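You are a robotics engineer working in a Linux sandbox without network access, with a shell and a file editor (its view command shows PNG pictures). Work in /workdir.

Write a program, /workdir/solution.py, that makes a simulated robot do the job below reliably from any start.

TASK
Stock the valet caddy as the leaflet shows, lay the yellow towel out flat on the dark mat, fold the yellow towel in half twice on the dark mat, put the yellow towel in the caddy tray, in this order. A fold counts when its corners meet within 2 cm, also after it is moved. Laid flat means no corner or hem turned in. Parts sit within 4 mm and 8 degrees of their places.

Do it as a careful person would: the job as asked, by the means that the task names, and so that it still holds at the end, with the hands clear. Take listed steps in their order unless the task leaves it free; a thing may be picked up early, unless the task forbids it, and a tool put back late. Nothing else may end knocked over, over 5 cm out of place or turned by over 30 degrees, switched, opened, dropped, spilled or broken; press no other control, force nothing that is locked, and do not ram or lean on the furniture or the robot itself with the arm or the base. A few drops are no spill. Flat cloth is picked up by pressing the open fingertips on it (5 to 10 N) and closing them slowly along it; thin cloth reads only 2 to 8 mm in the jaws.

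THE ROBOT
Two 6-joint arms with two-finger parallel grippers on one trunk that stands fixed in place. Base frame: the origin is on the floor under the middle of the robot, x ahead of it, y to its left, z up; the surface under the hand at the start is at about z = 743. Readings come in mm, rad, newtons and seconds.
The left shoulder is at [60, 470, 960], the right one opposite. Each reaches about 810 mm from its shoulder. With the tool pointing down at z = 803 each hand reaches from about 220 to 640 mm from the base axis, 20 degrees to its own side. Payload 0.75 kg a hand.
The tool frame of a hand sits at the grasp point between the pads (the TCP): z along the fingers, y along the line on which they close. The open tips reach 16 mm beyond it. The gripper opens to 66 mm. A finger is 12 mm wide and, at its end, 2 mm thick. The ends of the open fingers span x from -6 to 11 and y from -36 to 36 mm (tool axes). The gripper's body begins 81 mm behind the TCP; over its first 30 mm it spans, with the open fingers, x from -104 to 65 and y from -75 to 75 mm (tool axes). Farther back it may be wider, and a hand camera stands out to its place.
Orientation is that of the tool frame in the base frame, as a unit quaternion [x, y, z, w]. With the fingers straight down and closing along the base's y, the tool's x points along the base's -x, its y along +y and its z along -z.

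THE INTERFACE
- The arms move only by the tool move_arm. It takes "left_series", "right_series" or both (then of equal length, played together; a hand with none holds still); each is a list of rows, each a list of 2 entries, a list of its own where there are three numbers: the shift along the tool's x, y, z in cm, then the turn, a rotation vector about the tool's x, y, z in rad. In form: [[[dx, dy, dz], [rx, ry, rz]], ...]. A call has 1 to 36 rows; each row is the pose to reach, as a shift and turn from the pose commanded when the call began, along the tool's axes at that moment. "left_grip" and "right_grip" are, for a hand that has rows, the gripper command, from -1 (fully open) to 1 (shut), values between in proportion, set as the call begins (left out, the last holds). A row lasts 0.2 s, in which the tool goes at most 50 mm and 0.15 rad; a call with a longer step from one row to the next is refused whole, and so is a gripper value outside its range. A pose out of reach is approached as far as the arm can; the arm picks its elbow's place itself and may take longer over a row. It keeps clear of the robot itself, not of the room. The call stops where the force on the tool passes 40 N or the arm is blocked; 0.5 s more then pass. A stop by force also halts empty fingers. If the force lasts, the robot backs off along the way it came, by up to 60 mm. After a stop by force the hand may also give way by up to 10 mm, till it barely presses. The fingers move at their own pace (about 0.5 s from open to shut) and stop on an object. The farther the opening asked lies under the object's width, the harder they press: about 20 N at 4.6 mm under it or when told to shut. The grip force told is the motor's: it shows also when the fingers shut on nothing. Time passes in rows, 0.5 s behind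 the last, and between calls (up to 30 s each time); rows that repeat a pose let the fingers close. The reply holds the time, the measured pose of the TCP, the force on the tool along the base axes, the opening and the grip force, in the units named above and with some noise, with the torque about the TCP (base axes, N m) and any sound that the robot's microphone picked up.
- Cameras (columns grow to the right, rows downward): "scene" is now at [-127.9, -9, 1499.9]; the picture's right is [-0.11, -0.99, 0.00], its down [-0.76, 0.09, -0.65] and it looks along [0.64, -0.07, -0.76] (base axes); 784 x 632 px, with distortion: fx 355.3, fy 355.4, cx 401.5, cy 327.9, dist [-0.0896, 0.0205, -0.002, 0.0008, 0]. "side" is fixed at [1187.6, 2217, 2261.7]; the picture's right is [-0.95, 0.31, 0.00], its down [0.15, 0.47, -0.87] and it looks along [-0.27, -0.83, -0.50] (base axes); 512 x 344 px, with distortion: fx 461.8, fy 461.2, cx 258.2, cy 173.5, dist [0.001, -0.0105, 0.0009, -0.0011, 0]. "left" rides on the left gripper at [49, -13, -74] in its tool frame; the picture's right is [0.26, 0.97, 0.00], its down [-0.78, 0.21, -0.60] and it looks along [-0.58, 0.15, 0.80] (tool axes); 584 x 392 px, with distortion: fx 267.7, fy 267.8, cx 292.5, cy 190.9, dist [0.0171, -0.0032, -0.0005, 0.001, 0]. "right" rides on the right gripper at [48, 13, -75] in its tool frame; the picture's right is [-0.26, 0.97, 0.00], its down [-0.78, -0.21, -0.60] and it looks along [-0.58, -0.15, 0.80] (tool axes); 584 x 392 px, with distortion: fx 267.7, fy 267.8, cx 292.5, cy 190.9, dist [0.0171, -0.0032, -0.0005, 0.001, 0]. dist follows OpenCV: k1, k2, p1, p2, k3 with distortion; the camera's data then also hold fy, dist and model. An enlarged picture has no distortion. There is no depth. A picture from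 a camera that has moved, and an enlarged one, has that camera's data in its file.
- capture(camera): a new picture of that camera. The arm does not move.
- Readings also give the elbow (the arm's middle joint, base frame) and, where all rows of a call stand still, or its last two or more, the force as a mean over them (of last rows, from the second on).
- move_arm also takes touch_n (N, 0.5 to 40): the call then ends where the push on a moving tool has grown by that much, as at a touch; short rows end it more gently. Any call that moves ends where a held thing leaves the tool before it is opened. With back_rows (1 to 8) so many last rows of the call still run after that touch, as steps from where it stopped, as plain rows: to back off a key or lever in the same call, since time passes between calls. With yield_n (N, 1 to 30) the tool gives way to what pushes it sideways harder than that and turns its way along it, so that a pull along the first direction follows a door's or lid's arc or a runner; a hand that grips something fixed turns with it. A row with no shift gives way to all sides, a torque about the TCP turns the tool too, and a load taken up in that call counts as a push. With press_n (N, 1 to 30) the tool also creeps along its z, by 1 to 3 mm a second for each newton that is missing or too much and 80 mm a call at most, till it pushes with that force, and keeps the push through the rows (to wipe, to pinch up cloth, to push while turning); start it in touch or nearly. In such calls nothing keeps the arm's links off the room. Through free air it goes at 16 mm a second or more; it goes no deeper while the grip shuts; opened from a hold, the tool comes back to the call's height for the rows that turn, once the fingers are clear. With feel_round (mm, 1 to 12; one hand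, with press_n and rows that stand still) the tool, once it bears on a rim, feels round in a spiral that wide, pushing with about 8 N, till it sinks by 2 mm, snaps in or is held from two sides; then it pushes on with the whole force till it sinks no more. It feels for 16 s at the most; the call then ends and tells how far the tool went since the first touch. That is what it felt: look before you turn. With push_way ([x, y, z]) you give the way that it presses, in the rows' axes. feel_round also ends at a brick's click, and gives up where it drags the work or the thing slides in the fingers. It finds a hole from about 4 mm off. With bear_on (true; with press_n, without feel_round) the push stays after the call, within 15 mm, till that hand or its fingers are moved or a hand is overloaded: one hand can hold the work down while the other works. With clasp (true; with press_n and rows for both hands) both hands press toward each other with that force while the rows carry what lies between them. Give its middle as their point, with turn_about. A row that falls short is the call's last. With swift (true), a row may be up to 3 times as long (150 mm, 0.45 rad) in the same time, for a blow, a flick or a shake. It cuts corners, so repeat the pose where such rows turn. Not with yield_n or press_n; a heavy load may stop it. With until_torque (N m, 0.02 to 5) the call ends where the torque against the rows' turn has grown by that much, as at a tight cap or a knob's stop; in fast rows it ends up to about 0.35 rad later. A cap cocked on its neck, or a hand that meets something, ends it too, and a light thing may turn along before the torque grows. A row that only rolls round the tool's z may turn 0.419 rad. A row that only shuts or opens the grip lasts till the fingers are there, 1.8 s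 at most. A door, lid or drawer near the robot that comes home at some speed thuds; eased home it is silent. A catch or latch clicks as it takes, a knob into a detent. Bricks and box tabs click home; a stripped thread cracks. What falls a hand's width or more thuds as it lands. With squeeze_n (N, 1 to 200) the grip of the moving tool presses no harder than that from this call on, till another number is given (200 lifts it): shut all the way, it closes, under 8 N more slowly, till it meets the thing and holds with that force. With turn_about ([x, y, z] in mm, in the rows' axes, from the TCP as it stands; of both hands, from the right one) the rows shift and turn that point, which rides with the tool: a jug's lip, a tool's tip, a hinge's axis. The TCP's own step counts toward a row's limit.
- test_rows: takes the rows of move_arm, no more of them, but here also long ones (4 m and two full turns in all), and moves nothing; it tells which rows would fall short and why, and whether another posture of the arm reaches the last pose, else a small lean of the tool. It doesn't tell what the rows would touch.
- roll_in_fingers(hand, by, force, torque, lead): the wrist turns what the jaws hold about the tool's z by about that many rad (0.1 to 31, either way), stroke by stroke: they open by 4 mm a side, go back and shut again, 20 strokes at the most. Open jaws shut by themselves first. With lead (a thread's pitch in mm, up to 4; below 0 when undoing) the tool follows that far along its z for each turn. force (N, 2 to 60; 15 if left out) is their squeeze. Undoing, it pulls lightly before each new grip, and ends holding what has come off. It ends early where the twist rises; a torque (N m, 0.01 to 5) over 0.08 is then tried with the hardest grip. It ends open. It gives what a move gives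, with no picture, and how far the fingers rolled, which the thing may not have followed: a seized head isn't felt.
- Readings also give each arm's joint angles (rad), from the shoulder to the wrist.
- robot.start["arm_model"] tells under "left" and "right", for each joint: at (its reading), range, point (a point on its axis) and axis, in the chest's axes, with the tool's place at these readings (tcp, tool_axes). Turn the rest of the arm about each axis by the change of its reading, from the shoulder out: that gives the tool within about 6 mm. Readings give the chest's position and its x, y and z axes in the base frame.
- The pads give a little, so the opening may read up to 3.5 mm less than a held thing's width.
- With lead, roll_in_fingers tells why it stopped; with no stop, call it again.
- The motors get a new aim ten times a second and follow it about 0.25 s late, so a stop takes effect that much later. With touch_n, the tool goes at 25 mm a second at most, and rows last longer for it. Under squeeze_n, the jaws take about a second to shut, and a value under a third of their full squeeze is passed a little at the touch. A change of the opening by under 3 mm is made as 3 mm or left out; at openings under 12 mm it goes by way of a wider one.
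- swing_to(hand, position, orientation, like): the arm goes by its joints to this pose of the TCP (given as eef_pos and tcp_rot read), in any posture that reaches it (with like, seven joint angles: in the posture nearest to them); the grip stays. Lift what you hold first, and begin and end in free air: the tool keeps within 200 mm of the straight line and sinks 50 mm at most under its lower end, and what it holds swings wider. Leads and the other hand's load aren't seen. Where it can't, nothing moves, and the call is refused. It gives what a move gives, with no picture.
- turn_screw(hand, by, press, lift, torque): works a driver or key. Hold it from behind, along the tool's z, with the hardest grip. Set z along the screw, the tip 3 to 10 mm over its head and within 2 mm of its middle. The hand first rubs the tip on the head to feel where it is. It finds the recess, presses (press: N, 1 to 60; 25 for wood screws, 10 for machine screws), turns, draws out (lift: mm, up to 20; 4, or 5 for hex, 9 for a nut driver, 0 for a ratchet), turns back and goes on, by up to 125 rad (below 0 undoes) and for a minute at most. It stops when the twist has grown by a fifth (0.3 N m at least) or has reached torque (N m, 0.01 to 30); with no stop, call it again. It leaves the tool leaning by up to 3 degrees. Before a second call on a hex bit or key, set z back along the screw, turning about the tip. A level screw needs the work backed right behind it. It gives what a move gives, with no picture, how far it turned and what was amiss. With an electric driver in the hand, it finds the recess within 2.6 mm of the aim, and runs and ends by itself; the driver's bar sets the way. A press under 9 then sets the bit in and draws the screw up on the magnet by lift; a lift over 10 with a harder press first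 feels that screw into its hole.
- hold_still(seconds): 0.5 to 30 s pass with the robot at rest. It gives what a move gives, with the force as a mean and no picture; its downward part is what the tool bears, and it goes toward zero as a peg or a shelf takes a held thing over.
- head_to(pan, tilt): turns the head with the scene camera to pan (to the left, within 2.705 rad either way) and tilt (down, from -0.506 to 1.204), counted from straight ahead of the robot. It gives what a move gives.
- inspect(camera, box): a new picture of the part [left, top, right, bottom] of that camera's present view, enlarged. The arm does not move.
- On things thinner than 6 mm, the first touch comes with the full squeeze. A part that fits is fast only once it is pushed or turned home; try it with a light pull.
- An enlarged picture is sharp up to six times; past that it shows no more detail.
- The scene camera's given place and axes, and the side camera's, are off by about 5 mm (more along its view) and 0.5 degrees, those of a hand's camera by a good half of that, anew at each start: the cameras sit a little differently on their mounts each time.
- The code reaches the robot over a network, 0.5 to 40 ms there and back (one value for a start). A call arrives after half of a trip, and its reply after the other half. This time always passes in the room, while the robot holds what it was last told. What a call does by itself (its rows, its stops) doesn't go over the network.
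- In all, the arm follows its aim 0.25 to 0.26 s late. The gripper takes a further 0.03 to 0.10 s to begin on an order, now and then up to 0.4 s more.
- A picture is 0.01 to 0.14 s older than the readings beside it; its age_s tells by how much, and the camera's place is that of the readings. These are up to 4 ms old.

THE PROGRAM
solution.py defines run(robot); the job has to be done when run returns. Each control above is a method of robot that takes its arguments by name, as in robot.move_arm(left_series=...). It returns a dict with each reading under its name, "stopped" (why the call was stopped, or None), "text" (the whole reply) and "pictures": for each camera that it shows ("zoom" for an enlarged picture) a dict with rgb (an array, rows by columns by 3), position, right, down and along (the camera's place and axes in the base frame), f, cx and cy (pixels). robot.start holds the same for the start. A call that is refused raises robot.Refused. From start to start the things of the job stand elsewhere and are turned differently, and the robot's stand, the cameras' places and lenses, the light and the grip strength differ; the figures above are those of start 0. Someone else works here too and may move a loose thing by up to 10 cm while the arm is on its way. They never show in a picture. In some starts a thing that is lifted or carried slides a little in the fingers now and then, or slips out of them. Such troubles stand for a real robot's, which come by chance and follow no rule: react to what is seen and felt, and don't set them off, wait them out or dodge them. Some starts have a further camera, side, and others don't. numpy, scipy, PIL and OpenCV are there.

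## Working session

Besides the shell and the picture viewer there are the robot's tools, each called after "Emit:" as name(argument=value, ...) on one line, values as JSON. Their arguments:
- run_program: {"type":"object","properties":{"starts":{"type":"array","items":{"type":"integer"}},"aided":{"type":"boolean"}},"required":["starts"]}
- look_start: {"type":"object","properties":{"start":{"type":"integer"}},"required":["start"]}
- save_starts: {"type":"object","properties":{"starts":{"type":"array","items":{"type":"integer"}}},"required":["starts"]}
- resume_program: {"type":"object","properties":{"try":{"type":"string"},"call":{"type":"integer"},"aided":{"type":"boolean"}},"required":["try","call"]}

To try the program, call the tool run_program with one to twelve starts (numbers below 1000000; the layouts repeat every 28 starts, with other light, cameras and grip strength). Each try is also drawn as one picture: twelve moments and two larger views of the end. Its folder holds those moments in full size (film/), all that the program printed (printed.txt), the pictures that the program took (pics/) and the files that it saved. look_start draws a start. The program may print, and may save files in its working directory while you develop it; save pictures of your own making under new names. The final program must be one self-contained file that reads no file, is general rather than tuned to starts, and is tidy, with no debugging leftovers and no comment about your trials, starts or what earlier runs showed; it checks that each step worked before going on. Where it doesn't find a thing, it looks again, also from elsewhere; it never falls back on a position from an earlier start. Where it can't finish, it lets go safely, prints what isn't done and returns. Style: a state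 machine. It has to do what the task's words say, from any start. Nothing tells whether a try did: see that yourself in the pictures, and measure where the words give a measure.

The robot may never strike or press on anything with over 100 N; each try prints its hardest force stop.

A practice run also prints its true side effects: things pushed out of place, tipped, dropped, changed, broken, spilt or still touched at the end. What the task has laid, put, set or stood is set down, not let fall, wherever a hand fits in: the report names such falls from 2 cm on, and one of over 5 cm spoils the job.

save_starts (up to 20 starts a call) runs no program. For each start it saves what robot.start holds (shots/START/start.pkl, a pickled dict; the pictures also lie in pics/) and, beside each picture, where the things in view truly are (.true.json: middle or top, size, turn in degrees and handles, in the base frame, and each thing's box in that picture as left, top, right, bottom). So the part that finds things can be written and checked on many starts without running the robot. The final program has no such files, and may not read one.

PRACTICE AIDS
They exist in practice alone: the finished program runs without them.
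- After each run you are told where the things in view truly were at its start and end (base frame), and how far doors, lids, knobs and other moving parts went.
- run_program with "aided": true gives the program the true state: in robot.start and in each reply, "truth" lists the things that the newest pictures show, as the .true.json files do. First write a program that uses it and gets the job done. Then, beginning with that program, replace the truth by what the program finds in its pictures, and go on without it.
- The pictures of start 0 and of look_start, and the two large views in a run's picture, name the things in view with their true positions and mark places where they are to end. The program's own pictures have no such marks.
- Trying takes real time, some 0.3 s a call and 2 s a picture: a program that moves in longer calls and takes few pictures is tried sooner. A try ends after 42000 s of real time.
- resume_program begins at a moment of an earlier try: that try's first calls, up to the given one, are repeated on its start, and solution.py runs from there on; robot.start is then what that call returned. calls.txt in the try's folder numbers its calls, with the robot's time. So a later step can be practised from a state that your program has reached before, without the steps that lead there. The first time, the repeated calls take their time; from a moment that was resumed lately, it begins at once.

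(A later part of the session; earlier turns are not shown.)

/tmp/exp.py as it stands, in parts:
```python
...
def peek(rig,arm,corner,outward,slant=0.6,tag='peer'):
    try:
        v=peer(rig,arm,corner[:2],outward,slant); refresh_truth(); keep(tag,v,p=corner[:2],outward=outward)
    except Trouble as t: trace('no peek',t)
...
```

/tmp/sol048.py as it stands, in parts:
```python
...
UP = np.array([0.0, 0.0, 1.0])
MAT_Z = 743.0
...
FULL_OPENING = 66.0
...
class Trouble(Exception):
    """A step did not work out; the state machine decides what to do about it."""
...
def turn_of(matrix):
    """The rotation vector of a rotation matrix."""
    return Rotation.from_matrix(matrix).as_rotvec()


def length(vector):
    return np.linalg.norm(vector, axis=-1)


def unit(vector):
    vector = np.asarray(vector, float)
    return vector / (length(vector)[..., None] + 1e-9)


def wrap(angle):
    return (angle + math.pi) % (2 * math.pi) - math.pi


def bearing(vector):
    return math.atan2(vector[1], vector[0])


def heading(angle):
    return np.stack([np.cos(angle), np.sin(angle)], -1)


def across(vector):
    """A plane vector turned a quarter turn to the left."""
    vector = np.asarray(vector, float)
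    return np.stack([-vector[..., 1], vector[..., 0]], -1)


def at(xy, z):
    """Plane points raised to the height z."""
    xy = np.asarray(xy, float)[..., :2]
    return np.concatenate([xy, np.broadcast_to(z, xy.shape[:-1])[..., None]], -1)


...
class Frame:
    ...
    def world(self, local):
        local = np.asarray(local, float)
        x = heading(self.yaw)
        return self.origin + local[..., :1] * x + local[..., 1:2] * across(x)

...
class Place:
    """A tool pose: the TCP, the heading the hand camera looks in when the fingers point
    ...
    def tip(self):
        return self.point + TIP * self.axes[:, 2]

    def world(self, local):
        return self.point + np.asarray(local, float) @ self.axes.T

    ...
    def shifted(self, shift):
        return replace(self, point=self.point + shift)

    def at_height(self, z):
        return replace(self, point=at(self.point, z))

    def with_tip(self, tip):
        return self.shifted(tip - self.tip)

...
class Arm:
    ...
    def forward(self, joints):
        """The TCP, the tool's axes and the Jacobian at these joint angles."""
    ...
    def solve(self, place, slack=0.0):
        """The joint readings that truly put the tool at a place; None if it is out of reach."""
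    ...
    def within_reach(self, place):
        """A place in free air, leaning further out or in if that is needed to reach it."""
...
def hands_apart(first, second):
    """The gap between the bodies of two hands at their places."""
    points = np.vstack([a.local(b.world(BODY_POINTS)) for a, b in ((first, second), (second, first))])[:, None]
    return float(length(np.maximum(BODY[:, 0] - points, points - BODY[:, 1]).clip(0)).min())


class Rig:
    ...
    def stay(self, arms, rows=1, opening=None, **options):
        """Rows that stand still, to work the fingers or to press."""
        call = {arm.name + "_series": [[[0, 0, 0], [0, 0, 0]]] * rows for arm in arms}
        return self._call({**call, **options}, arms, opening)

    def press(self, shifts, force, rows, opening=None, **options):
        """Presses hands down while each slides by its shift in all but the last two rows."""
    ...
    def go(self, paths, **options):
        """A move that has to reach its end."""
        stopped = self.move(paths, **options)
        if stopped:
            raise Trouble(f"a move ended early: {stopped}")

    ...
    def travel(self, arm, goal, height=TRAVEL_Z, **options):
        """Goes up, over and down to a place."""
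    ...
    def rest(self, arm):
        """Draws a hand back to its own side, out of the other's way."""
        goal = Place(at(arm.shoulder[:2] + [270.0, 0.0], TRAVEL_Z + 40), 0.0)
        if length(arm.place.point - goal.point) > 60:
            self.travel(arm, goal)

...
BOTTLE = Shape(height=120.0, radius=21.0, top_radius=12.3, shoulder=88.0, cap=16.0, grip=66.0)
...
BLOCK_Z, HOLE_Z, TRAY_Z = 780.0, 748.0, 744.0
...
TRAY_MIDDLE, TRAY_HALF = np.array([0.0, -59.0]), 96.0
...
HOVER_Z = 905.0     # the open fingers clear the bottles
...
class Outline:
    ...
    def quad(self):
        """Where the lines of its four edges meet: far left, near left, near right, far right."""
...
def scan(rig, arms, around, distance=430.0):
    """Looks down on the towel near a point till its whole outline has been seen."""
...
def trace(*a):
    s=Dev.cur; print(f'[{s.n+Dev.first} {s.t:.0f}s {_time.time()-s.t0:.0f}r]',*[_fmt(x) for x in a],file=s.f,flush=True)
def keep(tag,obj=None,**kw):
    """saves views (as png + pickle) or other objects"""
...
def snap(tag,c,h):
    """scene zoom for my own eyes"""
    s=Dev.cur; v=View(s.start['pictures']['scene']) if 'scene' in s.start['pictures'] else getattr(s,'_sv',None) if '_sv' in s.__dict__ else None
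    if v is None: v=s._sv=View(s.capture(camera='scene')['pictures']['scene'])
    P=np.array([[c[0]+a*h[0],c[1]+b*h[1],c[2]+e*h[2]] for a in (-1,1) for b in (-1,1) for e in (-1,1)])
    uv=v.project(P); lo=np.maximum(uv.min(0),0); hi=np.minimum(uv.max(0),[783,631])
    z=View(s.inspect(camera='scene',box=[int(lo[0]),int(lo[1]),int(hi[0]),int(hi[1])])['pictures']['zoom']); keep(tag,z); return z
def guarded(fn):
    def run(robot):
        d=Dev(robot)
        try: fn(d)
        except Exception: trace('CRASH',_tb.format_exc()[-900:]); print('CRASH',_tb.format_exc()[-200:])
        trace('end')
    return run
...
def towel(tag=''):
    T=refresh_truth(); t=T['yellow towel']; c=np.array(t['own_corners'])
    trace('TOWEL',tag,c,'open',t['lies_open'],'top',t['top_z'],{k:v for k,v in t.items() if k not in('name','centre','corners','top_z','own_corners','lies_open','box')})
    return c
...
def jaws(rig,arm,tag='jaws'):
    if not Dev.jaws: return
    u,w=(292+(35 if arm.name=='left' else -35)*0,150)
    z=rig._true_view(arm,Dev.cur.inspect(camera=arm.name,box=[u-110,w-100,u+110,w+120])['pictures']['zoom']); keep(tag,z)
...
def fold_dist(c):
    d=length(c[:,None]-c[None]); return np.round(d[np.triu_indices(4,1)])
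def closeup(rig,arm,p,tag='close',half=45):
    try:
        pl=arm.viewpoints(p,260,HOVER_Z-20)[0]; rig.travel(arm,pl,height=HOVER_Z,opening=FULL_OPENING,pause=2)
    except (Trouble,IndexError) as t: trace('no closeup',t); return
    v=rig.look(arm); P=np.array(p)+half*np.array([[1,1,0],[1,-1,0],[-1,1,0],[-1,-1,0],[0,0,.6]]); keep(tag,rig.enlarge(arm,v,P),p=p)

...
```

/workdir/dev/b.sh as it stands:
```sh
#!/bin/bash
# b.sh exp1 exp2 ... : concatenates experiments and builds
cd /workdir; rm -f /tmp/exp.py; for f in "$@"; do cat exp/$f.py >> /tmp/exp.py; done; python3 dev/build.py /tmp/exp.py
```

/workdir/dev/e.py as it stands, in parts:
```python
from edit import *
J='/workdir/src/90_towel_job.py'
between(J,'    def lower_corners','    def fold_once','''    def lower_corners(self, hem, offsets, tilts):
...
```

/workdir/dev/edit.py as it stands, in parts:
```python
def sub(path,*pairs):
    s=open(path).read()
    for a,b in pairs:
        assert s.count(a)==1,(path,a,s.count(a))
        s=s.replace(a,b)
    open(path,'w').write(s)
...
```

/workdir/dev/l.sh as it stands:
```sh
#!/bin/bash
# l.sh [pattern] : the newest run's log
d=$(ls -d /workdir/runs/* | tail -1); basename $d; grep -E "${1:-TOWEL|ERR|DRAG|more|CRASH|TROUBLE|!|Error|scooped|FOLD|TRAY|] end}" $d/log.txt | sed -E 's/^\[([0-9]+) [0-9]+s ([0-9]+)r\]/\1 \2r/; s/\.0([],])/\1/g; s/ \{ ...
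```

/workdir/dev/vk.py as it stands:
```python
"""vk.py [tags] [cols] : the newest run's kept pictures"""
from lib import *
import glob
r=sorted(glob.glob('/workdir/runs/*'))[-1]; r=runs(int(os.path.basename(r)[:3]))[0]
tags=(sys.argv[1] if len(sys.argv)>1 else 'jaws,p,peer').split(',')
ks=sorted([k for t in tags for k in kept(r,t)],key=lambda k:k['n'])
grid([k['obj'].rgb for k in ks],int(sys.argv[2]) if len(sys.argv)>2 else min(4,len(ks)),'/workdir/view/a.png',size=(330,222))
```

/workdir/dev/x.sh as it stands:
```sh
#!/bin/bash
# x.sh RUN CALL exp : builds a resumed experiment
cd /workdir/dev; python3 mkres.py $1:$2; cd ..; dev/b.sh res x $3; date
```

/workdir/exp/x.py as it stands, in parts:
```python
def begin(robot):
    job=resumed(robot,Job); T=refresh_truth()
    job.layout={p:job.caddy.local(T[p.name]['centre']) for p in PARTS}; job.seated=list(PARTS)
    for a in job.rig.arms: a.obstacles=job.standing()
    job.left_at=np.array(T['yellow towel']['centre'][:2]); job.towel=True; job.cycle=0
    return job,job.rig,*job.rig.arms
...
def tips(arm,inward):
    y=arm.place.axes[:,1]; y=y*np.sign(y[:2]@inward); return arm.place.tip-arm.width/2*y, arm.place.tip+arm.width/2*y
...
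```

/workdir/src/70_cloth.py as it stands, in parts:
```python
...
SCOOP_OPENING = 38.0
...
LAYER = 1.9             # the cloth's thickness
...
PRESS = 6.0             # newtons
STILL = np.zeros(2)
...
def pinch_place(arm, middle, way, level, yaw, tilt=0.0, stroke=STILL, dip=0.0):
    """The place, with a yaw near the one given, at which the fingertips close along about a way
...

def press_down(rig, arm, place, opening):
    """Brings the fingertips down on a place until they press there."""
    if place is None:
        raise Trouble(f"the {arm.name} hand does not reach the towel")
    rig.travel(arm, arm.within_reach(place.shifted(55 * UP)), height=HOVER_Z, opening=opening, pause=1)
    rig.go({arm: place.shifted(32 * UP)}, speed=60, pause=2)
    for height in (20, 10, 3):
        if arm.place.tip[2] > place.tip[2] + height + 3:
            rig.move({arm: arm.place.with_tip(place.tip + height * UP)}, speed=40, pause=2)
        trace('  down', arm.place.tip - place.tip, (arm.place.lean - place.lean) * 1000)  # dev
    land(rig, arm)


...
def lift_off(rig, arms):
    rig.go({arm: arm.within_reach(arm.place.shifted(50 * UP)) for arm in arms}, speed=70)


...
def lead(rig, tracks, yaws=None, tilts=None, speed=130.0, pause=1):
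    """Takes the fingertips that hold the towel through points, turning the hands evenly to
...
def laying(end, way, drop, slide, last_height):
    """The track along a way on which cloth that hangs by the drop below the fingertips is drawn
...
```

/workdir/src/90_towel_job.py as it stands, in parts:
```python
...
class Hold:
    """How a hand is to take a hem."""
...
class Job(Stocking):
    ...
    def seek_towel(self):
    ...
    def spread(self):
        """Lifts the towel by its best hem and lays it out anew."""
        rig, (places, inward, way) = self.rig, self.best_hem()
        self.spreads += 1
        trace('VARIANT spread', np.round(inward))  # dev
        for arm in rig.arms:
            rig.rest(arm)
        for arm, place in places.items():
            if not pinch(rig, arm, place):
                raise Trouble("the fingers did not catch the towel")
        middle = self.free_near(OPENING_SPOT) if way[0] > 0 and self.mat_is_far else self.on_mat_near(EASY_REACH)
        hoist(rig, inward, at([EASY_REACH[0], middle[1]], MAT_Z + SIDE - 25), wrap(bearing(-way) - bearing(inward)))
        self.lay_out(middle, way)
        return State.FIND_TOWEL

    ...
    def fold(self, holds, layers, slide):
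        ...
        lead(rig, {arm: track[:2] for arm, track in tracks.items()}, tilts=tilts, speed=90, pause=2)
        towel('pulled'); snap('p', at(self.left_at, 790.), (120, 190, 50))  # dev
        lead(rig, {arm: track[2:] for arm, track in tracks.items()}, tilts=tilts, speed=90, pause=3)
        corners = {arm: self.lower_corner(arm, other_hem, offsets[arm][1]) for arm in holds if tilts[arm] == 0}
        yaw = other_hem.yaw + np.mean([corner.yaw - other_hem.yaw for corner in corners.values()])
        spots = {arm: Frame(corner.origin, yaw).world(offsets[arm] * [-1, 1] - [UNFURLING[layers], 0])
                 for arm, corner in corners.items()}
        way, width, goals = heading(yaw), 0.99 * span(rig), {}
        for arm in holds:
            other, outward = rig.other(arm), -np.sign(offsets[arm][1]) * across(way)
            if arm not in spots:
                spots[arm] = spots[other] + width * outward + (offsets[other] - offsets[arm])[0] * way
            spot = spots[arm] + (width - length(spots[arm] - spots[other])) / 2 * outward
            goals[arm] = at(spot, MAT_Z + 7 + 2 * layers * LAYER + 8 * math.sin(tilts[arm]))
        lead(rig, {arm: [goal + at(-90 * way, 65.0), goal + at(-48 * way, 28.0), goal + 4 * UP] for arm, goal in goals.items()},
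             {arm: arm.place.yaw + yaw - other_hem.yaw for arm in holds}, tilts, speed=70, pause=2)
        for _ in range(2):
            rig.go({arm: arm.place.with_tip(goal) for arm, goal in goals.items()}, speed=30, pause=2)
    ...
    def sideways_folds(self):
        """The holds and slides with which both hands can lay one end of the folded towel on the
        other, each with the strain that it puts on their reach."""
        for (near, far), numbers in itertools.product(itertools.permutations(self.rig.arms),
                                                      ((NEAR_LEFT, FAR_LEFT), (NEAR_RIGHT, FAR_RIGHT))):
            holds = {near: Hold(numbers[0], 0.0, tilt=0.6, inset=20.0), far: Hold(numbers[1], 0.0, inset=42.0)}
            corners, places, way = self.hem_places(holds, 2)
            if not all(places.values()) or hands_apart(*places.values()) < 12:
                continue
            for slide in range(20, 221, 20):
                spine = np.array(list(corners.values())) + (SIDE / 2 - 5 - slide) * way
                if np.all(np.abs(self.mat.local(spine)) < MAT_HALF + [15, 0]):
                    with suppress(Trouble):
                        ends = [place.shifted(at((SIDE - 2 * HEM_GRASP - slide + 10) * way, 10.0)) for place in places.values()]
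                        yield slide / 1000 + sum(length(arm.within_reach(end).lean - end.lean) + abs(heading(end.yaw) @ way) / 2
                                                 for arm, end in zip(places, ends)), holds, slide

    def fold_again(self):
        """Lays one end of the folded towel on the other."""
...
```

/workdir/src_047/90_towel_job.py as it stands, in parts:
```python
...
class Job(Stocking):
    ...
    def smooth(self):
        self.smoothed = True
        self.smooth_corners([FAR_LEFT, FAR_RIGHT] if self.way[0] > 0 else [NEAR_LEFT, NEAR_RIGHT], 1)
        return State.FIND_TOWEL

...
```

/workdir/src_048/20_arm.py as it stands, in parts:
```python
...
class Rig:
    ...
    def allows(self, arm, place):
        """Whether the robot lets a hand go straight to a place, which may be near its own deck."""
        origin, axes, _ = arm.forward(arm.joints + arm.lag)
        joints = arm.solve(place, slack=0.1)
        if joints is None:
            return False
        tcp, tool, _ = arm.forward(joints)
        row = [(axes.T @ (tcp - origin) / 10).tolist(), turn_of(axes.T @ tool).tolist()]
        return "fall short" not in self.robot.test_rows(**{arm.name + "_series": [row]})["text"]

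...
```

View /workdir/view/a.png

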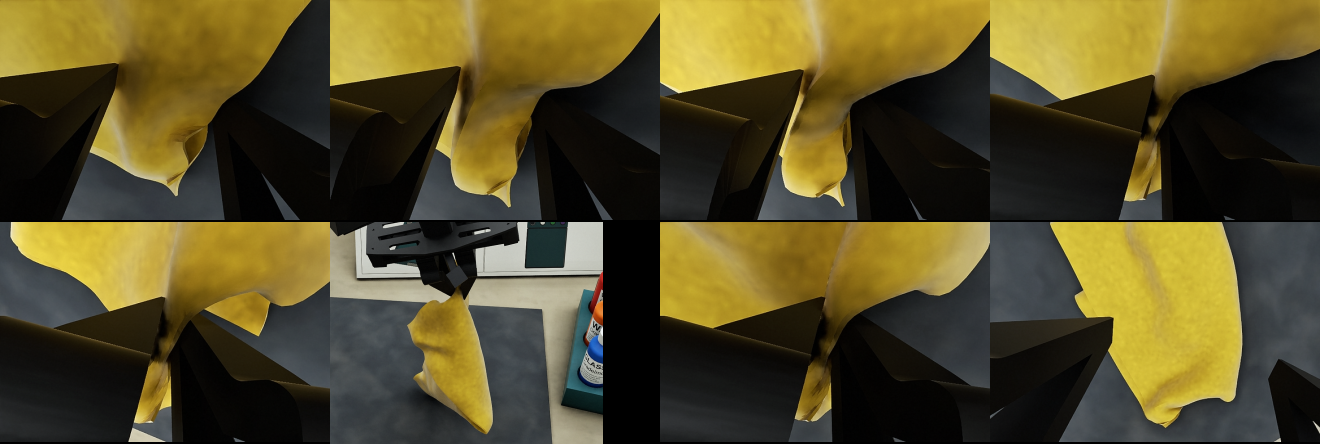

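```bash
cd /workdir; cat >> exp/x.py <<'E'
def stow_corner(job,corner,outward,depth,quarter,slide=25.,last=16.,squeeze=16):
    rig=job.rig; R=rig.right; held=corner-depth*outward
    place=pinch_place(R,held,across(outward),MAT_Z+1,bearing(outward)); trace('ERR place',place.yaw,place.lean)
    press_down(rig,R,place,FULL_OPENING); trace('ERR tips',*tips(R,across(outward))); jaws(rig,R)
    rig.press({R:STILL},PRESS,rows=7,opening=0.,squeeze_n=squeeze); rig.go({R:R.place.shifted(10*UP)},speed=50); jaws(rig,R)
    trace('FOLD',fold_dist(towel('held')),R.width)
    way=heading(job.caddy.yaw+math.pi/4+quarter*math.pi/2); turn=wrap(bearing(way)-bearing(outward)); drop=222-depth
    end=job.caddy.world(TRAY_MIDDLE)+(113-depth)*way; track=laying(end,way,drop,slide,last); high=HOLE_Z+BOTTLE.height+drop+40
    lead(rig,{R:[at(held-20*outward,MAT_Z+.5*drop),at(held-.6*drop*outward,MAT_Z+drop),at(held-.6*drop*outward,high)]},speed=90)
    trace('FOLD',fold_dist(towel('hung')),R.width); snap('p',R.place.tip-90*UP,(90,110,110))
    lead(rig,{R:[at(track[0],high)]},{R:place.yaw+turn},speed=100); lead(rig,{R:track[:1]},pause=3); snap('p',R.place.tip-110*UP,(90,110,130))
    lead(rig,{R:track[1:]},speed=70); trace('FOLD',fold_dist(towel('in'))); jaws(rig,R)
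    rig.stay([R],3,opening=50.); lift_off(rig,[R]); c=towel('tray'); trace('FOLD',fold_dist(c))
    closeup(rig,R,c.mean(0),'p',50); job.towel=scan(rig,[R],job.caddy.world(TRAY_MIDDLE),300); keep('p',job.towel.views[-1]); rig.rest(R)
E
cat > exp/x7.py <<'E'
def main(robot):
    job,rig,L,R=begin(robot); rig.rest(L); towel('begin')
    stow_corner(job,np.array([489.,29]),unit(np.ones(2)),35,-1)
run=guarded(main)
E
dev/x.sh 066_start25 837 x7
```

```text
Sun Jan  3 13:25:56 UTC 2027
```

Emit:
resume_program(try="066_start25", call=837, aided=true)

```text
start 25: the program ran to its end; ended at 1383 s after 37 calls; force stops 0; side effects: none; picture: runs/071_start25/film.png
truly, at the start (base frame, mm): valet caddy middle [513.0, -365.0, 760.0], turned -12.0 degrees; glass cleaner bottle middle [269.0, 479.0, 800.0], turned -76.0 degrees; wax bottle middle [342.0, 296.0, 800.0], turned -97.0 degrees; wheel cleaner bottle middle [330.0, 376.0, 800.0], turned -14.0 degrees; touch-up paint stick middle [415.0, 500.0, 782.0], turned -47.0 degrees; lacquer stick middle [256.0, 340.0, 782.0], turned -54.0 degrees; door seal stick middle [331.0, 453.0, 782.0], turned 34.0 degrees; lock oil stick middle [273.0, 421.0, 782.0], turned -161.0 degrees; yellow towel middle [552.0, 447.0, 755.0], its own corners [[557.0, 467.0, 741.0], [617.0, 397.0, 741.0], [540.0, 395.0, 753.0], [470.0, 579.0, 741.0]], 29% lying open; dark mat top [435.0, 40.0, 743.0], turned -90.0 degrees; caddy tray top [501.0, -423.0, 744.0], turned -12.0 degrees
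truly, at the end (base frame, mm): valet caddy middle [513.0, -365.0, 760.0], turned -12.0 degrees; glass cleaner bottle middle [471.0, -227.0, 808.0], turned -130.0 degrees; wax bottle middle [539.0, -241.0, 808.0], turned 67.0 degrees; wheel cleaner bottle middle [606.0, -255.0, 808.0], turned -84.0 degrees; touch-up paint stick middle [452.0, -284.0, 790.0], turned -146.0 degrees; lacquer stick middle [502.0, -293.0, 790.0], turned 38.0 degrees; door seal stick middle [552.0, -303.0, 790.0], turned -10.0 degrees; lock oil stick middle [602.0, -313.0, 790.0], turned 176.0 degrees; yellow towel middle [500.0, -417.0, 761.0], its own corners [[542.0, -492.0, 747.0], [547.0, -508.0, 770.0], [553.0, -520.0, 757.0], [539.0, -502.0, 756.0]], 20% lying open; dark mat top [435.0, 40.0, 743.0], turned -90.0 degrees; caddy tray top [501.0, -423.0, 744.0], turned -12.0 degrees
```

```bash
cd /workdir; dev/l.sh 'TOWEL|ERR|CRASH|FOLD|TRAY|VARI|Trouble'; cd dev; python3 vk.py
```

```text
071_start25
841 3r TOWEL begin [[476,17,744],[469,23,762],[488,28,754],[480,18,745]] open 0.27 top 762.00
841 3r ERR place 0.79 [0.18,0.18]
848 42r ERR tips [490.2,-14.6,749.3] [443.6,32.1,749.7]
853 86r TOWEL held [[474,15,762],[461,11,788],[480,34,780],[472,16,773]] open 0.24 top 789.00
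853 86r FOLD [29,27,11,31,19,21] 7.10
855 110r TOWEL hung [[395,-77,1093],[385,-79,1120],[402,-56,1109],[395,-75,1104]] open 0.12 top 1121.00
855 110r FOLD [29,27,11,31,19,21] 7.10
862 188r TOWEL in [[544,-492,751],[552,-493,780],[558,-516,767],[547,-497,764]] open 0.17 top 790.00
862 188r FOLD [30,32,14,27,17,22]
866 197r TOWEL tray [[542,-492,747],[547,-508,770],[553,-520,757],[539,-502,756]] open 0.20 top 786.00
866 197r FOLD [28,32,14,19,17,23]
```

View /workdir/view/a.png

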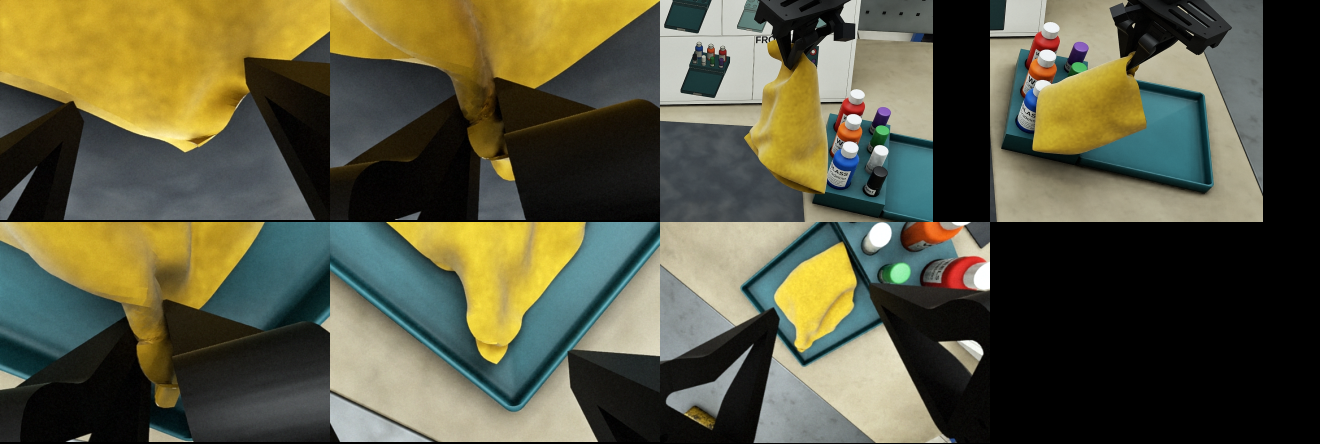

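```bash
cd /workdir/dev; cat > t.py <<'E'
from lib import *
def P(x,z,yaw,t): return Place(np.zeros(3),yaw,np.array([t,0.])).with_tip(np.array([x,0,z],float))
for ny,fy in ((0,0),(math.pi,0)):
  for t in (0.55,0.65,0.75):
    for d in (122,110,100,90):
        print(round(ny),t,d,'far descends',[round(hands_apart(P(0,10,ny,t),P(d,z,fy,0))) for z in (0,10,30,55,80,120)],'near descends',[round(hands_apart(P(0,z,ny,t),P(d,10,fy,0))) for z in (0,30,55,80,120)])
E
python3 t.py; grep -h -B1 -A1 '!' ../runs/061_*/log.txt ../runs/064_*/log.txt | cut -c1-330 | head
```

```text
0 0.55 122 far descends [59, 50, 35, 26, 26, 43] near descends [42, 63, 64, 71, 97]
0 0.55 110 far descends [49, 43, 27, 14, 14, 33] near descends [36, 51, 52, 61, 89]
0 0.55 100 far descends [41, 35, 22, 4, 4, 24] near descends [30, 41, 42, 53, 84]
0 0.55 90 far descends [31, 28, 17, 0, 0, 16] near descends [21, 31, 32, 46, 79]
0 0.65 122 far descends [69, 61, 49, 41, 41, 55] near descends [54, 77, 79, 86, 109]
0 0.65 110 far descends [62, 54, 39, 29, 29, 46] near descends [46, 66, 67, 75, 100]
0 0.65 100 far descends [55, 48, 32, 19, 19, 38] near descends [40, 56, 57, 67, 94]
0 0.65 90 far descends [46, 40, 26, 9, 9, 30] near descends [34, 46, 48, 58, 88]
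0 0.75 122 far descends [80, 73, 62, 57, 57, 67] near descends [67, 87, 94, 100, 121]
0 0.75 110 far descends [71, 64, 52, 45, 45, 57] near descends [57, 79, 82, 89, 112]
0 0.75 100 far descends [65, 57, 43, 35, 35, 50] near descends [50, 72, 72, 80, 104]
0 0.75 90 far descends [58, 50, 36, 25, 25, 42] near descends [43, 62, 63, 71, 98]
3 0.55 122 far descends [43, 42, 42, 48, 61, 85] near descends [42, 45, 58, 77, 83]
3 0.55 110 far descends [31, 30, 30, 38, 51, 78] near descends [30, 34, 50, 67, 72]
3 0.55 100 far descends [21, 20, 20, 29, 42, 73] near descends [20, 25, 44, 57, 62]
3 0.55 90 far descends [11, 10, 10, 21, 34, 68] near descends [10, 18, 38, 47, 53]
3 0.65 122 far descends [53, 52, 52, 57, 70, 95] near descends [52, 55, 66, 84, 93]
3 0.65 110 far descends [41, 40, 40, 46, 60, 86] near descends [40, 43, 57, 77, 82]
3 0.65 100 far descends [31, 30, 30, 37, 52, 80] near descends [30, 34, 51, 67, 72]
3 0.65 90 far descends [21, 20, 20, 29, 44, 74] near descends [20, 26, 45, 57, 63]
3 0.75 122 far descends [63, 63, 63, 66, 78, 105] near descends [63, 64, 74, 91, 103]
3 0.75 110 far descends [51, 51, 51, 55, 69, 96] near descends [51, 53, 65, 82, 91]
3 0.75 100 far descends [41, 41, 41, 46, 61, 89] near descends [41, 43, 57, 76, 82]
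3 0.75 90 far descends [31, 31, 31, 37, 54, 83] near descends [31, 34, 50, 68, 72]
[769 1231s 127r] TOWEL pulled [[477.0,53.0,745.0],[446.0,-155.0,923.0],[454.0,-156.0,920.0],[473.0,52.0,757.0]] open 0.34 top 930.00 {}
[772 1233s 135r]    ! move_arm right hand out of reach, approached as far as the arm can: row 4 (row 4: the arm would meet the other arm; short by 11.0 mm and 0.0 rad)
[772 1233s 135r] CRASH Traceback (most recent call last):
```

```bash
cd /workdir; python3 - <<'E'
import sys; sys.path.insert(0,'dev')
from edit import *
sub('src/90_towel_job.py',("holds = {near: Hold(numbers[0], 0.0, tilt=0.6, inset=20.0), far: Hold(numbers[1], 0.0, inset=42.0)}","holds = {far: Hold(numbers[1], 0.0, inset=38.0), near: Hold(numbers[0], 0.0, tilt=0.58, inset=20.0)}"))
E
cat > exp/x4.py <<'E'
def let_lie(rig,outwards):
    base={a:a.place for a in outwards}
    for op,fw,up in ((14,9,1),(30,26,4)):
        rig.go({a:a.within_reach(base[a].shifted(at(fw*w,float(up)))) for a,w in outwards.items()},speed=40,opening=op,pause=1)
        towel('rel'); [jaws(rig,a) for a in list(outwards)[:1]]
    rig.go({a:a.within_reach(a.place.shifted(at(8*w,45.))) for a,w in outwards.items()},speed=60)
def main(robot):
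    job,rig,L,R=begin(robot)
    job.seek_towel(); job.fold_again(); rig.rest(L)
    q=job.towel.quad(); c=q[job.stack]; out=unit(c-q.mean(0)); peek(rig,R,c,out,0.3)
    smooth(rig,R,c,out,MAT_Z+4*LAYER); trace('FOLD',fold_dist(towel('smoothed'))); peek(rig,R,c,out,0.3); rig.rest(R)
run=guarded(main)
E
dev/x.sh 057_start25 735 x4
```

```text
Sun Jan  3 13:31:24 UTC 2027
```

Emit:
resume_program(try="057_start25", call=735, aided=true)

```text
start 25: the program ran to its end; ended at 1224 s after 25 calls; force stops 0; side effects: valet towel is still touched; picture: runs/072_start25/film.png
truly, at the start (base frame, mm): valet caddy middle [513.0, -365.0, 760.0], turned -12.0 degrees; glass cleaner bottle middle [269.0, 479.0, 800.0], turned -76.0 degrees; wax bottle middle [342.0, 296.0, 800.0], turned -97.0 degrees; wheel cleaner bottle middle [330.0, 376.0, 800.0], turned -14.0 degrees; touch-up paint stick middle [415.0, 500.0, 782.0], turned -47.0 degrees; lacquer stick middle [256.0, 340.0, 782.0], turned -54.0 degrees; door seal stick middle [331.0, 453.0, 782.0], turned 34.0 degrees; lock oil stick middle [273.0, 421.0, 782.0], turned -161.0 degrees; yellow towel middle [552.0, 447.0, 755.0], its own corners [[557.0, 467.0, 741.0], [617.0, 397.0, 741.0], [540.0, 395.0, 753.0], [470.0, 579.0, 741.0]], 29% lying open; dark mat top [435.0, 40.0, 743.0], turned -90.0 degrees; caddy tray top [501.0, -423.0, 744.0], turned -12.0 degrees
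truly, at the end (base frame, mm): valet caddy middle [513.0, -365.0, 760.0], turned -12.0 degrees; glass cleaner bottle middle [471.0, -227.0, 808.0], turned -130.0 degrees; wax bottle middle [539.0, -241.0, 808.0], turned 67.0 degrees; wheel cleaner bottle middle [606.0, -255.0, 808.0], turned -84.0 degrees; touch-up paint stick middle [452.0, -284.0, 790.0], turned -146.0 degrees; lacquer stick middle [502.0, -293.0, 790.0], turned 38.0 degrees; lock oil stick middle [602.0, -313.0, 790.0], turned 176.0 degrees; yellow towel middle [386.0, 51.0, 747.0], its own corners [[462.0, 202.0, 746.0], [442.0, -67.0, 761.0], [444.0, -67.0, 777.0], [459.0, 203.0, 757.0]], 45% lying open; dark mat top [435.0, 40.0, 743.0], turned -90.0 degrees; caddy tray top [501.0, -423.0, 744.0], turned -12.0 degrees; valet leaflet middle [797.0, -66.0, 873.0], turned -84.0 degrees
CRASH th}, **options)
    ~~~~~~~^^^^^^^^^^^^^^^^^^^^^^^^
  File "solution.py", line 498, in go
    raise Trouble(f"a move ended early: {stopped}")
<run_path>.Trouble: a move ended early: a hand fell short
```

```bash
cd /workdir; dev/l.sh 'TOWEL|ERR|CRASH|TRAY|VARI|Trouble|\] end'; cd dev; python3 vk.py
```

```text
072_start25
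748 25r VARIANT fold2 0.42 [[right,3],[left,2]] 200
760 85r CRASH e 2144, in take_hem
    raise Trouble(f"a move ended early: {stopped}")
<run_path>.Trouble: a move ended early: a hand fell short
760 85r end
```

View /workdir/view/a.png

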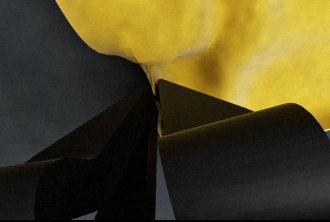

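```bash
cd /workdir; grep -E '!|scooped|pinched|pressed' runs/072*/log.txt | cut -c1-400; grep -E 'scooped|pinched|pressed' runs/06[1235]*/log.txt | cut -c6-150
```

```text
[755 1216s 49r]   pressed [423.2,-94.3,746.2] [-12.2,-11.6,10.1]
[756 1218s 58r]   pressed [423.2,-94.4,746.2] [-11.3,-10.4,7.7]
[757 1220s 66r]   pinched [428.2,-71.8,746.3] 2.60
[759 1221s 72r]   scooped [422.4,-75.2] [3.2,5.4] 2.60
[760 1224s 85r]    ! move_arm left hand out of reach, approached as far as the arm can: row 15 (row 15: the arm would meet the other arm; short by 31.0 mm and 0.035 rad)
061_start25/log.txt:[752 1208s 39r]   pressed [323.7,-102.5,750.8] [-5.0,14.1,8.9]
061_start25/log.txt:[753 1210s 46r]   pressed [323.8,-103.1,750.7] [-3.0,9.3,7.9]
061_start25/log.txt:[754 1212s 54r]   pinched [331.0,-90.6,751.6] 3.10
061_start25/log.txt:[756 1213s 58r]   scooped [330.7,-85.6] [0.2,4.16] 2.90
061_start25/log.txt:[762 1223s 92r]   pressed [443.1,-93.8,747.9] [-3.7,-3.3,11.9]
061_start25/log.txt:[763 1225s 98r]   pressed [443.1,-93.8,747.8] [-3.3,-4.2,9.7]
061_start25/log.txt:[764 1227s 106r]   pinched [443.6,-74.1,747.7] 3.40
061_start25/log.txt:[766 1228s 111r]   scooped [442.0,-74.8] [-3.33,2.93] 3.40
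062_start25/log.txt:[755 1217s 50r]   pressed [319.3,-103.8,750.6] [-4.0,13.3,9.4]
062_start25/log.txt:[756 1219s 58r]   pressed [319.4,-104.1,750.6] [-4.7,11.5,10.3]
062_start25/log.txt:[757 1221s 67r]   pinched [324.9,-92.3,751.1] 9.40
062_start25/log.txt:[759 1221s 70r]   scooped [326.4,-86.7] [-1.32,3.82] 9.20
062_start25/log.txt:[765 1232s 111r]   pressed [441.7,-94.4,746.2] [-10.7,-11.2,9.9]
062_start25/log.txt:[766 1233s 119r]   pressed [441.7,-94.4,746.2] [-11.1,-10.8,9.3]
062_start25/log.txt:[767 1235s 127r]   pinched [446.1,-72.3,746.3] 2.70
062_start25/log.txt:[769 1236s 132r]   scooped [440.7,-75.4] [1.96,3.32] 2.70
063_start25/log.txt:[755 1217s 49r]   pressed [319.9,-100.8,750.7] [-2.9,4.8,10.2]
063_start25/log.txt:[756 1219s 57r]   pinched [322.7,-89.9,750.8] 10.50
063_start25/log.txt:[758 1219s 60r]   scooped [326.8,-83.5] [-1.52,1.47] 10.50
063_start25/log.txt:[764 1230s 93r]   pressed [441.8,-96.0,746.2] [-1.3,-1.1,11.0]
063_start25/log.txt:[765 1232s 101r]   pinched [442.0,-75.0,746.6] 3.10
063_start25/log.txt:[767 1233s 106r]   scooped [440.8,-77.0] [-2.44,2.83] 3.20
065_start25/log.txt:[755 1217s 47r]   pressed [323.5,-102.6,750.1] [-5.1,12.5,9.4]
065_start25/log.txt:[756 1219s 54r]   pressed [323.5,-102.6,750.1] [-5.4,12.8,9.2]
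065_start25/log.txt:[757 1221s 61r]   pinched [331.1,-90.5,750.6] 2.60
065_start25/log.txt:[759 1221s 64r]   scooped [330.4,-85.2] [0.86,4.89] 2.60
065_start25/log.txt:[765 1232s 97r]   pressed [440.9,-94.5,746.4] [-3.6,-3.1,11.5]
065_start25/log.txt:[766 1234s 102r]   pressed [440.9,-94.6,746.3] [-2.2,-1.7,11.0]
065_start25/log.txt:[767 1235s 110r]   pinched [442.4,-75.6,746.6] 3.10
065_start25/log.txt:[769 1237s 115r]   scooped [440.1,-75.3] [-0.4,-0.05] 3.20
```

```bash
cd /workdir; sed -i 's/inset=38.0), near: Hold(numbers\[0\], 0.0, tilt=0.58, inset=20.0)/inset=24.0), near: Hold(numbers[0], 0.0, tilt=0.6, inset=14.0)/' src/90_towel_job.py; dev/x.sh 057_start25 735 x4
```

```text
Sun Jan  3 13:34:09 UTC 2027
```

Emit:
resume_program(try="057_start25", call=735, aided=true)

```text
start 25: the program ran to its end; ended at 1233 s after 32 calls; force stops 0; side effects: valet towel is still touched; picture: runs/073_start25/film.png
truly, at the start (base frame, mm): valet caddy middle [513.0, -365.0, 760.0], turned -12.0 degrees; glass cleaner bottle middle [269.0, 479.0, 800.0], turned -76.0 degrees; wax bottle middle [342.0, 296.0, 800.0], turned -97.0 degrees; wheel cleaner bottle middle [330.0, 376.0, 800.0], turned -14.0 degrees; touch-up paint stick middle [415.0, 500.0, 782.0], turned -47.0 degrees; lacquer stick middle [256.0, 340.0, 782.0], turned -54.0 degrees; door seal stick middle [331.0, 453.0, 782.0], turned 34.0 degrees; lock oil stick middle [273.0, 421.0, 782.0], turned -161.0 degrees; yellow towel middle [552.0, 447.0, 755.0], its own corners [[557.0, 467.0, 741.0], [617.0, 397.0, 741.0], [540.0, 395.0, 753.0], [470.0, 579.0, 741.0]], 29% lying open; dark mat top [435.0, 40.0, 743.0], turned -90.0 degrees; caddy tray top [501.0, -423.0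, 744.0], turned -12.0 degrees
truly, at the end (base frame, mm): valet caddy middle [513.0, -365.0, 760.0], turned -12.0 degrees; glass cleaner bottle middle [471.0, -227.0, 808.0], turned -130.0 degrees; wax bottle middle [539.0, -241.0, 808.0], turned 67.0 degrees; wheel cleaner bottle middle [606.0, -255.0, 808.0], turned -84.0 degrees; touch-up paint stick middle [452.0, -284.0, 790.0], turned -146.0 degrees; lacquer stick middle [502.0, -293.0, 790.0], turned 38.0 degrees; door seal stick middle [552.0, -303.0, 790.0], turned -10.0 degrees; lock oil stick middle [602.0, -313.0, 790.0], turned 176.0 degrees; yellow towel middle [385.0, 50.0, 747.0], its own corners [[461.0, 202.0, 747.0], [451.0, -77.0, 764.0], [453.0, -74.0, 771.0], [457.0, 204.0, 757.0]], 47% lying open; dark mat top [435.0, 40.0, 743.0], turned -90.0 degrees; caddy tray top [501.0, -423.0, 744.0], turned -12.0 degrees; valet leaflet middle [797.0, -66.0, 873.0], turned -84.0 degrees
CRASH  ~~~~~~~~~~~~~^^^^^^^^^^^^^^^
  File "solution.py", line 2146, in take_hem
    raise Trouble("the fingers did not catch the towel's hem")
<run_path>.Trouble: the fingers did not catch the towel's hem
```

```bash
cd /workdir; dev/l.sh 'TOWEL|ERR|CRASH|TRAY|VARI|Trouble|!|\] end'; cd dev; python3 vk.py
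```

```text
073_start25
748 25r VARIANT fold2 0.47 [[right,3],[left,2]] 200
767 114r CRASH Traceback (most recent call last):
    raise Trouble("the fingers did not catch the towel's hem")
<run_path>.Trouble: the fingers did not catch the towel's hem
767 114r end
```

View /workdir/view/a.png

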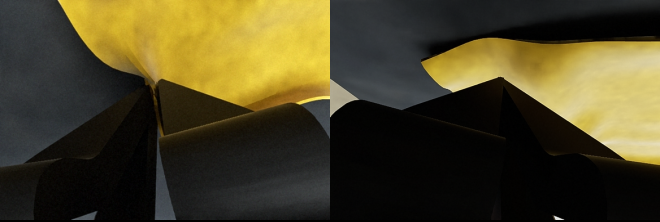

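```bash
cd /workdir; cat > exp/x8.py <<'E'
def ok(rig,places):
    call={}
    for arm,place in places.items():
        origin,axes,_=arm.forward(arm.joints+arm.lag); rows=[]
        for p in (place.shifted([0,150*arm.side,40]),place):
            j=arm.solve(p,slack=0.1)
            if j is None: return 'r'
            tcp,tool,_=arm.forward(j); rows.append([(axes.T@(tcp-origin)/10).tolist(),turn_of(axes.T@tool).tolist()])
        call[arm.name+'_series']=rows
    t=rig.robot.test_rows(**call)['text']
    if 'fall short' not in t: return '.'
    if 'other arm' in t: return 'A'
    if len(seen)<2: seen.append(1); trace('MSG',t[:300].replace('\n',' '))
    return 'x'
seen=[]
def main(robot):
    job,rig,L,R=begin(robot)
    def P(x,y,yaw,t): return Place(np.zeros(3),yaw,t*heading(yaw)*np.sign(math.cos(yaw))).with_tip(np.array([x,y,752.]))
    ds=range(130,69,-10); trace('MAP',list(ds))
    for ny,t,fy,ft,dy in [(0,.3,0,0,0),(0,.45,0,0,0),(0,.6,0,0,0),(0,.75,0,0,0),(-.3,.6,0,0,0),(-.6,.6,0,0,0),(0,.6,0,.15,0),(0,.6,.3,0,0),(0,.6,-.3,0,0),(0,.6,0,0,30),(-math.pi,.45,0,0,0),(-math.pi,.6,0,0,0),(0,.6,math.pi,0,0)]:
        trace('MAP',ny,t,fy,ft,dy,''.join(ok(rig,{L:P(440-d,-30+dy,ny,t),R:P(440,-30,fy,ft)}) for d in ds),[round(hands_apart(P(440-d,-30+dy,ny,t),P(440,-30,fy,ft))) for d in ds])
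run=guarded(main)
E
dev/x.sh 057_start25 735 x8
```

```text
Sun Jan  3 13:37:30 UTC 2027
```

Emit:
resume_program(try="057_start25", call=735, aided=true)

```text
start 25: the program ran to its end; ended at 1182 s after 94 calls; force stops 0; side effects: none; picture: runs/074_start25/film.png
truly, at the start (base frame, mm): valet caddy middle [513.0, -365.0, 760.0], turned -12.0 degrees; glass cleaner bottle middle [269.0, 479.0, 800.0], turned -76.0 degrees; wax bottle middle [342.0, 296.0, 800.0], turned -97.0 degrees; wheel cleaner bottle middle [330.0, 376.0, 800.0], turned -14.0 degrees; touch-up paint stick middle [415.0, 500.0, 782.0], turned -47.0 degrees; lacquer stick middle [256.0, 340.0, 782.0], turned -54.0 degrees; door seal stick middle [331.0, 453.0, 782.0], turned 34.0 degrees; lock oil stick middle [273.0, 421.0, 782.0], turned -161.0 degrees; yellow towel middle [552.0, 447.0, 755.0], its own corners [[557.0, 467.0, 741.0], [617.0, 397.0, 741.0], [540.0, 395.0, 753.0], [470.0, 579.0, 741.0]], 29% lying open; dark mat top [435.0, 40.0, 743.0], turned -90.0 degrees; caddy tray top [501.0, -423.0, 744.0], turned -12.0 degrees
truly, at the end (base frame, mm): valet caddy middle [513.0, -365.0, 760.0], turned -12.0 degrees; glass cleaner bottle middle [471.0, -227.0, 808.0], turned -130.0 degrees; wax bottle middle [539.0, -241.0, 808.0], turned 67.0 degrees; wheel cleaner bottle middle [606.0, -255.0, 808.0], turned -84.0 degrees; touch-up paint stick middle [452.0, -284.0, 790.0], turned -146.0 degrees; lacquer stick middle [502.0, -293.0, 790.0], turned 38.0 degrees; door seal stick middle [552.0, -303.0, 790.0], turned -10.0 degrees; lock oil stick middle [602.0, -313.0, 790.0], turned 176.0 degrees; yellow towel middle [384.0, 49.0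, 746.0], its own corners [[462.0, 202.0, 746.0], [456.0, -106.0, 751.0], [458.0, -106.0, 753.0], [459.0, 203.0, 757.0]], 49% lying open; dark mat top [435.0, 40.0, 743.0], turned -90.0 degrees; caddy tray top [501.0, -423.0, 744.0], turned -12.0 degrees
```

```bash
cd /workdir; dev/l.sh 'MAP|MSG|CRASH' 340
```

```text
074_start25
738 2r MAP [130,120,110,100,90,80,70]
745 3r MAP 0 0.30 0 0 0 .....AA [24,15,10,5,0,0,0]
752 4r MAP 0 0.45 0 0 0 ....... [44,37,29,22,17,7,0]
759 5r MAP 0 0.60 0 0 0 ....... [61,55,49,42,34,28,19]
766 6r MAP 0 0.75 0 0 0 ....... [79,71,64,57,50,44,37]
773 6r MAP -0.30 0.60 0 0 0 ....... [57,51,45,37,30,22,12]
780 7r MAP -0.60 0.60 0 0 0 ....... [55,48,42,34,28,19,9]
787 9r MAP 0 0.60 0 0.15 0 ....... [55,45,35,26,16,6,0]
794 9r MAP 0 0.60 0.30 0 0 ....... [58,49,41,33,27,19,9]
801 10r MAP 0 0.60 -0.30 0 0 ....... [58,49,41,33,27,19,9]
808 11r MAP 0 0.60 0 0 30 ....... [61,55,49,42,34,28,19]
809 11r MSG left hand would fall short: row 1, 2 (row 1: joint 6 at its end (1 is at the shoulder); short by 143.0 mm and 0.995 rad; no clear posture reaches the last pose from here; it does with the tool turned by [0.017, 0.262, 0] rad about the base axes)
810 12r MSG left hand would fall short: row 1, 2 (row 1: joint 6 at its end (1 is at the shoulder); short by 141.0 mm and 0.977 rad; no clear posture reaches the last pose from here; it does with the tool turned by [0.017, 0.262, 0] rad about the base axes)
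815 13r MAP -3.14 0.45 0 0 0 xxxxxxx [40,30,20,10,0,0,0]
822 14r MAP -3.14 0.60 0 0 0 xxxxxxx [55,45,35,25,15,5,0]
829 16r MAP 0 0.60 3.14 0 0 xxxxxxx [3,0,0,0,0,0,0]
```

```bash
cd /workdir; grep -n "HOVER_Z =" src/*.py; python3 - <<'E'
import sys; sys.path.insert(0,'dev')
from edit import *
sub('src/90_towel_job.py',("inset=24.0), near: Hold(numbers[0], 0.0, tilt=0.6, inset=14.0)","inset=36.0), near: Hold(numbers[0], 0.0, tilt=0.5, inset=26.0)"),
("""            rig.rest(arm)
        for arm, place in places.items():
            offsets[arm] =""","""            rig.rest(arm)
        hover(rig, places, SCOOP_OPENING)
        for arm, place in places.items():
            offsets[arm] ="""))
sub('src/70_cloth.py',('''def press_down(rig, arm, place, opening):
    """Brings the fingertips down on a place until they press there."""
    if place is None:
        raise Trouble(f"the {arm.name} hand does not reach the towel")
    rig.travel(arm, arm.within_reach(place.shifted(55 * UP)), height=HOVER_Z, opening=opening, pause=1)
    rig.go({arm: place.shifted(32 * UP)}, speed=60, pause=2)
''','''def hover(rig, places, opening):
    """Brings the hands over their places."""
    if not all(places.values()):
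        raise Trouble("the towel is out of reach")
    rig.go({arm: [arm.within_reach(stop) for stop in (arm.place.at_height(max(arm.place.point[2], HOVER_Z)),
                                                      place.at_height(HOVER_Z), place.shifted(55 * UP))]
            for arm, place in places.items()}, opening=opening, pause=1)


def press_down(rig, arm, place, opening):
    """Brings the fingertips down on a place until they press there."""
    if place is None or length(arm.place.tip[:2] - place.tip[:2]) > 25:
        hover(rig, {arm: place}, opening)
    rig.go({arm: place.shifted(32 * UP)}, speed=60, opening=opening, pause=2)
'''))
E
dev/x.sh 057_start25 735 x4
```

```text
src/50_handling.py:3:HOVER_Z = 905.0     # the open fingers clear the bottles
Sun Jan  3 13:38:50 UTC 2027
```

Emit:
resume_program(try="057_start25", call=735, aided=true)

```text
start 25: the program ran to its end; ended at 1242 s after 40 calls; force stops 0; side effects: valet towel is still touched; picture: runs/075_start25/film.png
truly, at the start (base frame, mm): valet caddy middle [513.0, -365.0, 760.0], turned -12.0 degrees; glass cleaner bottle middle [269.0, 479.0, 800.0], turned -76.0 degrees; wax bottle middle [342.0, 296.0, 800.0], turned -97.0 degrees; wheel cleaner bottle middle [330.0, 376.0, 800.0], turned -14.0 degrees; touch-up paint stick middle [415.0, 500.0, 782.0], turned -47.0 degrees; lacquer stick middle [256.0, 340.0, 782.0], turned -54.0 degrees; door seal stick middle [331.0, 453.0, 782.0], turned 34.0 degrees; lock oil stick middle [273.0, 421.0, 782.0], turned -161.0 degrees; yellow towel middle [552.0, 447.0, 755.0], its own corners [[557.0, 467.0, 741.0], [617.0, 397.0, 741.0], [540.0, 395.0, 753.0], [470.0, 579.0, 741.0]], 29% lying open; dark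 mat top [435.0, 40.0, 743.0], turned -90.0 degrees; caddy tray top [501.0, -423.0, 744.0], turned -12.0 degrees
truly, at the end (base frame, mm): valet caddy middle [513.0, -365.0, 760.0], turned -12.0 degrees; glass cleaner bottle middle [471.0, -227.0, 808.0], turned -130.0 degrees; wax bottle middle [539.0, -241.0, 808.0], turned 67.0 degrees; wheel cleaner bottle middle [606.0, -255.0, 808.0], turned -84.0 degrees; touch-up paint stick middle [452.0, -284.0, 790.0], turned -146.0 degrees; lacquer stick middle [502.0, -293.0, 790.0], turned 38.0 degrees; door seal stick middle [552.0, -303.0, 790.0], turned -10.0 degrees; lock oil stick middle [602.0, -313.0, 790.0], turned 176.0 degrees; yellow towel middle [390.0, -101.0, 772.0], its own corners [[466.0, 24.0, 746.0], [451.0, -146.0, 858.0], [445.0, -116.0, 860.0], [463.0, 12.0, 761.0]], 31% lying open; dark mat top [435.0, 40.0, 743.0], turned -90.0 degrees; caddy tray top [501.0, -423.0, 744.0], turned -12.0 degrees; valet leaflet middle [797.0, -66.0, 873.0], turned -84.0 degrees
CRASH     spot = spots[arm] + (width - length(spots[arm] - spots[other])) / 2 * outward
                                                     ~~~~~^^^^^^^
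KeyError: <<run_path>.Arm object at 0x7fa53b66ecf0>
```

```bash
cd /workdir; dev/l.sh 'TOWEL|ERR|CRASH|TRAY|VARI|Trouble|!|\] end'; cd dev; python3 vk.py
```

```text
075_start25
748 27r VARIANT fold2 0.42 [[right,3],[left,2]] 200
769 135r TOWEL held [[460,202,746],[448,-91,765],[434,-89,776],[456,203,757]] open 0.45 top 776.00
769 135r ERR held [29.7,36.8] [23.6,-32.6] 200 [3.10,2.60]
771 157r TOWEL pulled [[465,25,745],[452,-187,932],[445,-163,937],[466,13,757]] open 0.33 top 937.00
775 172r ERR lower right [453.7,13.1] [466.7,31.2] 0.00 38
775 172r CRASH Traceback (most recent call last):
775 172r end
```

View /workdir/view/a.png

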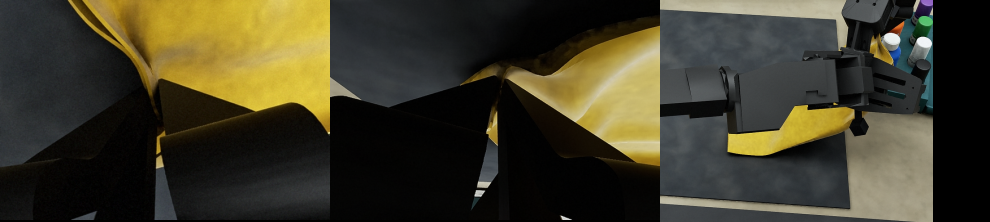

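```bash
cd /workdir; python3 - <<'E'
import sys; sys.path.insert(0,'dev')
from edit import *
sub('src/90_towel_job.py',("""        for arm in holds:
            other, outward = rig.other(arm)""","""        for arm in sorted(holds, key=tilts.get, reverse=True):
            other, outward = rig.other(arm)"""))
E
dev/x.sh 057_start25 735 x4
```

```text
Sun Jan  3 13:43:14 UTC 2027
```

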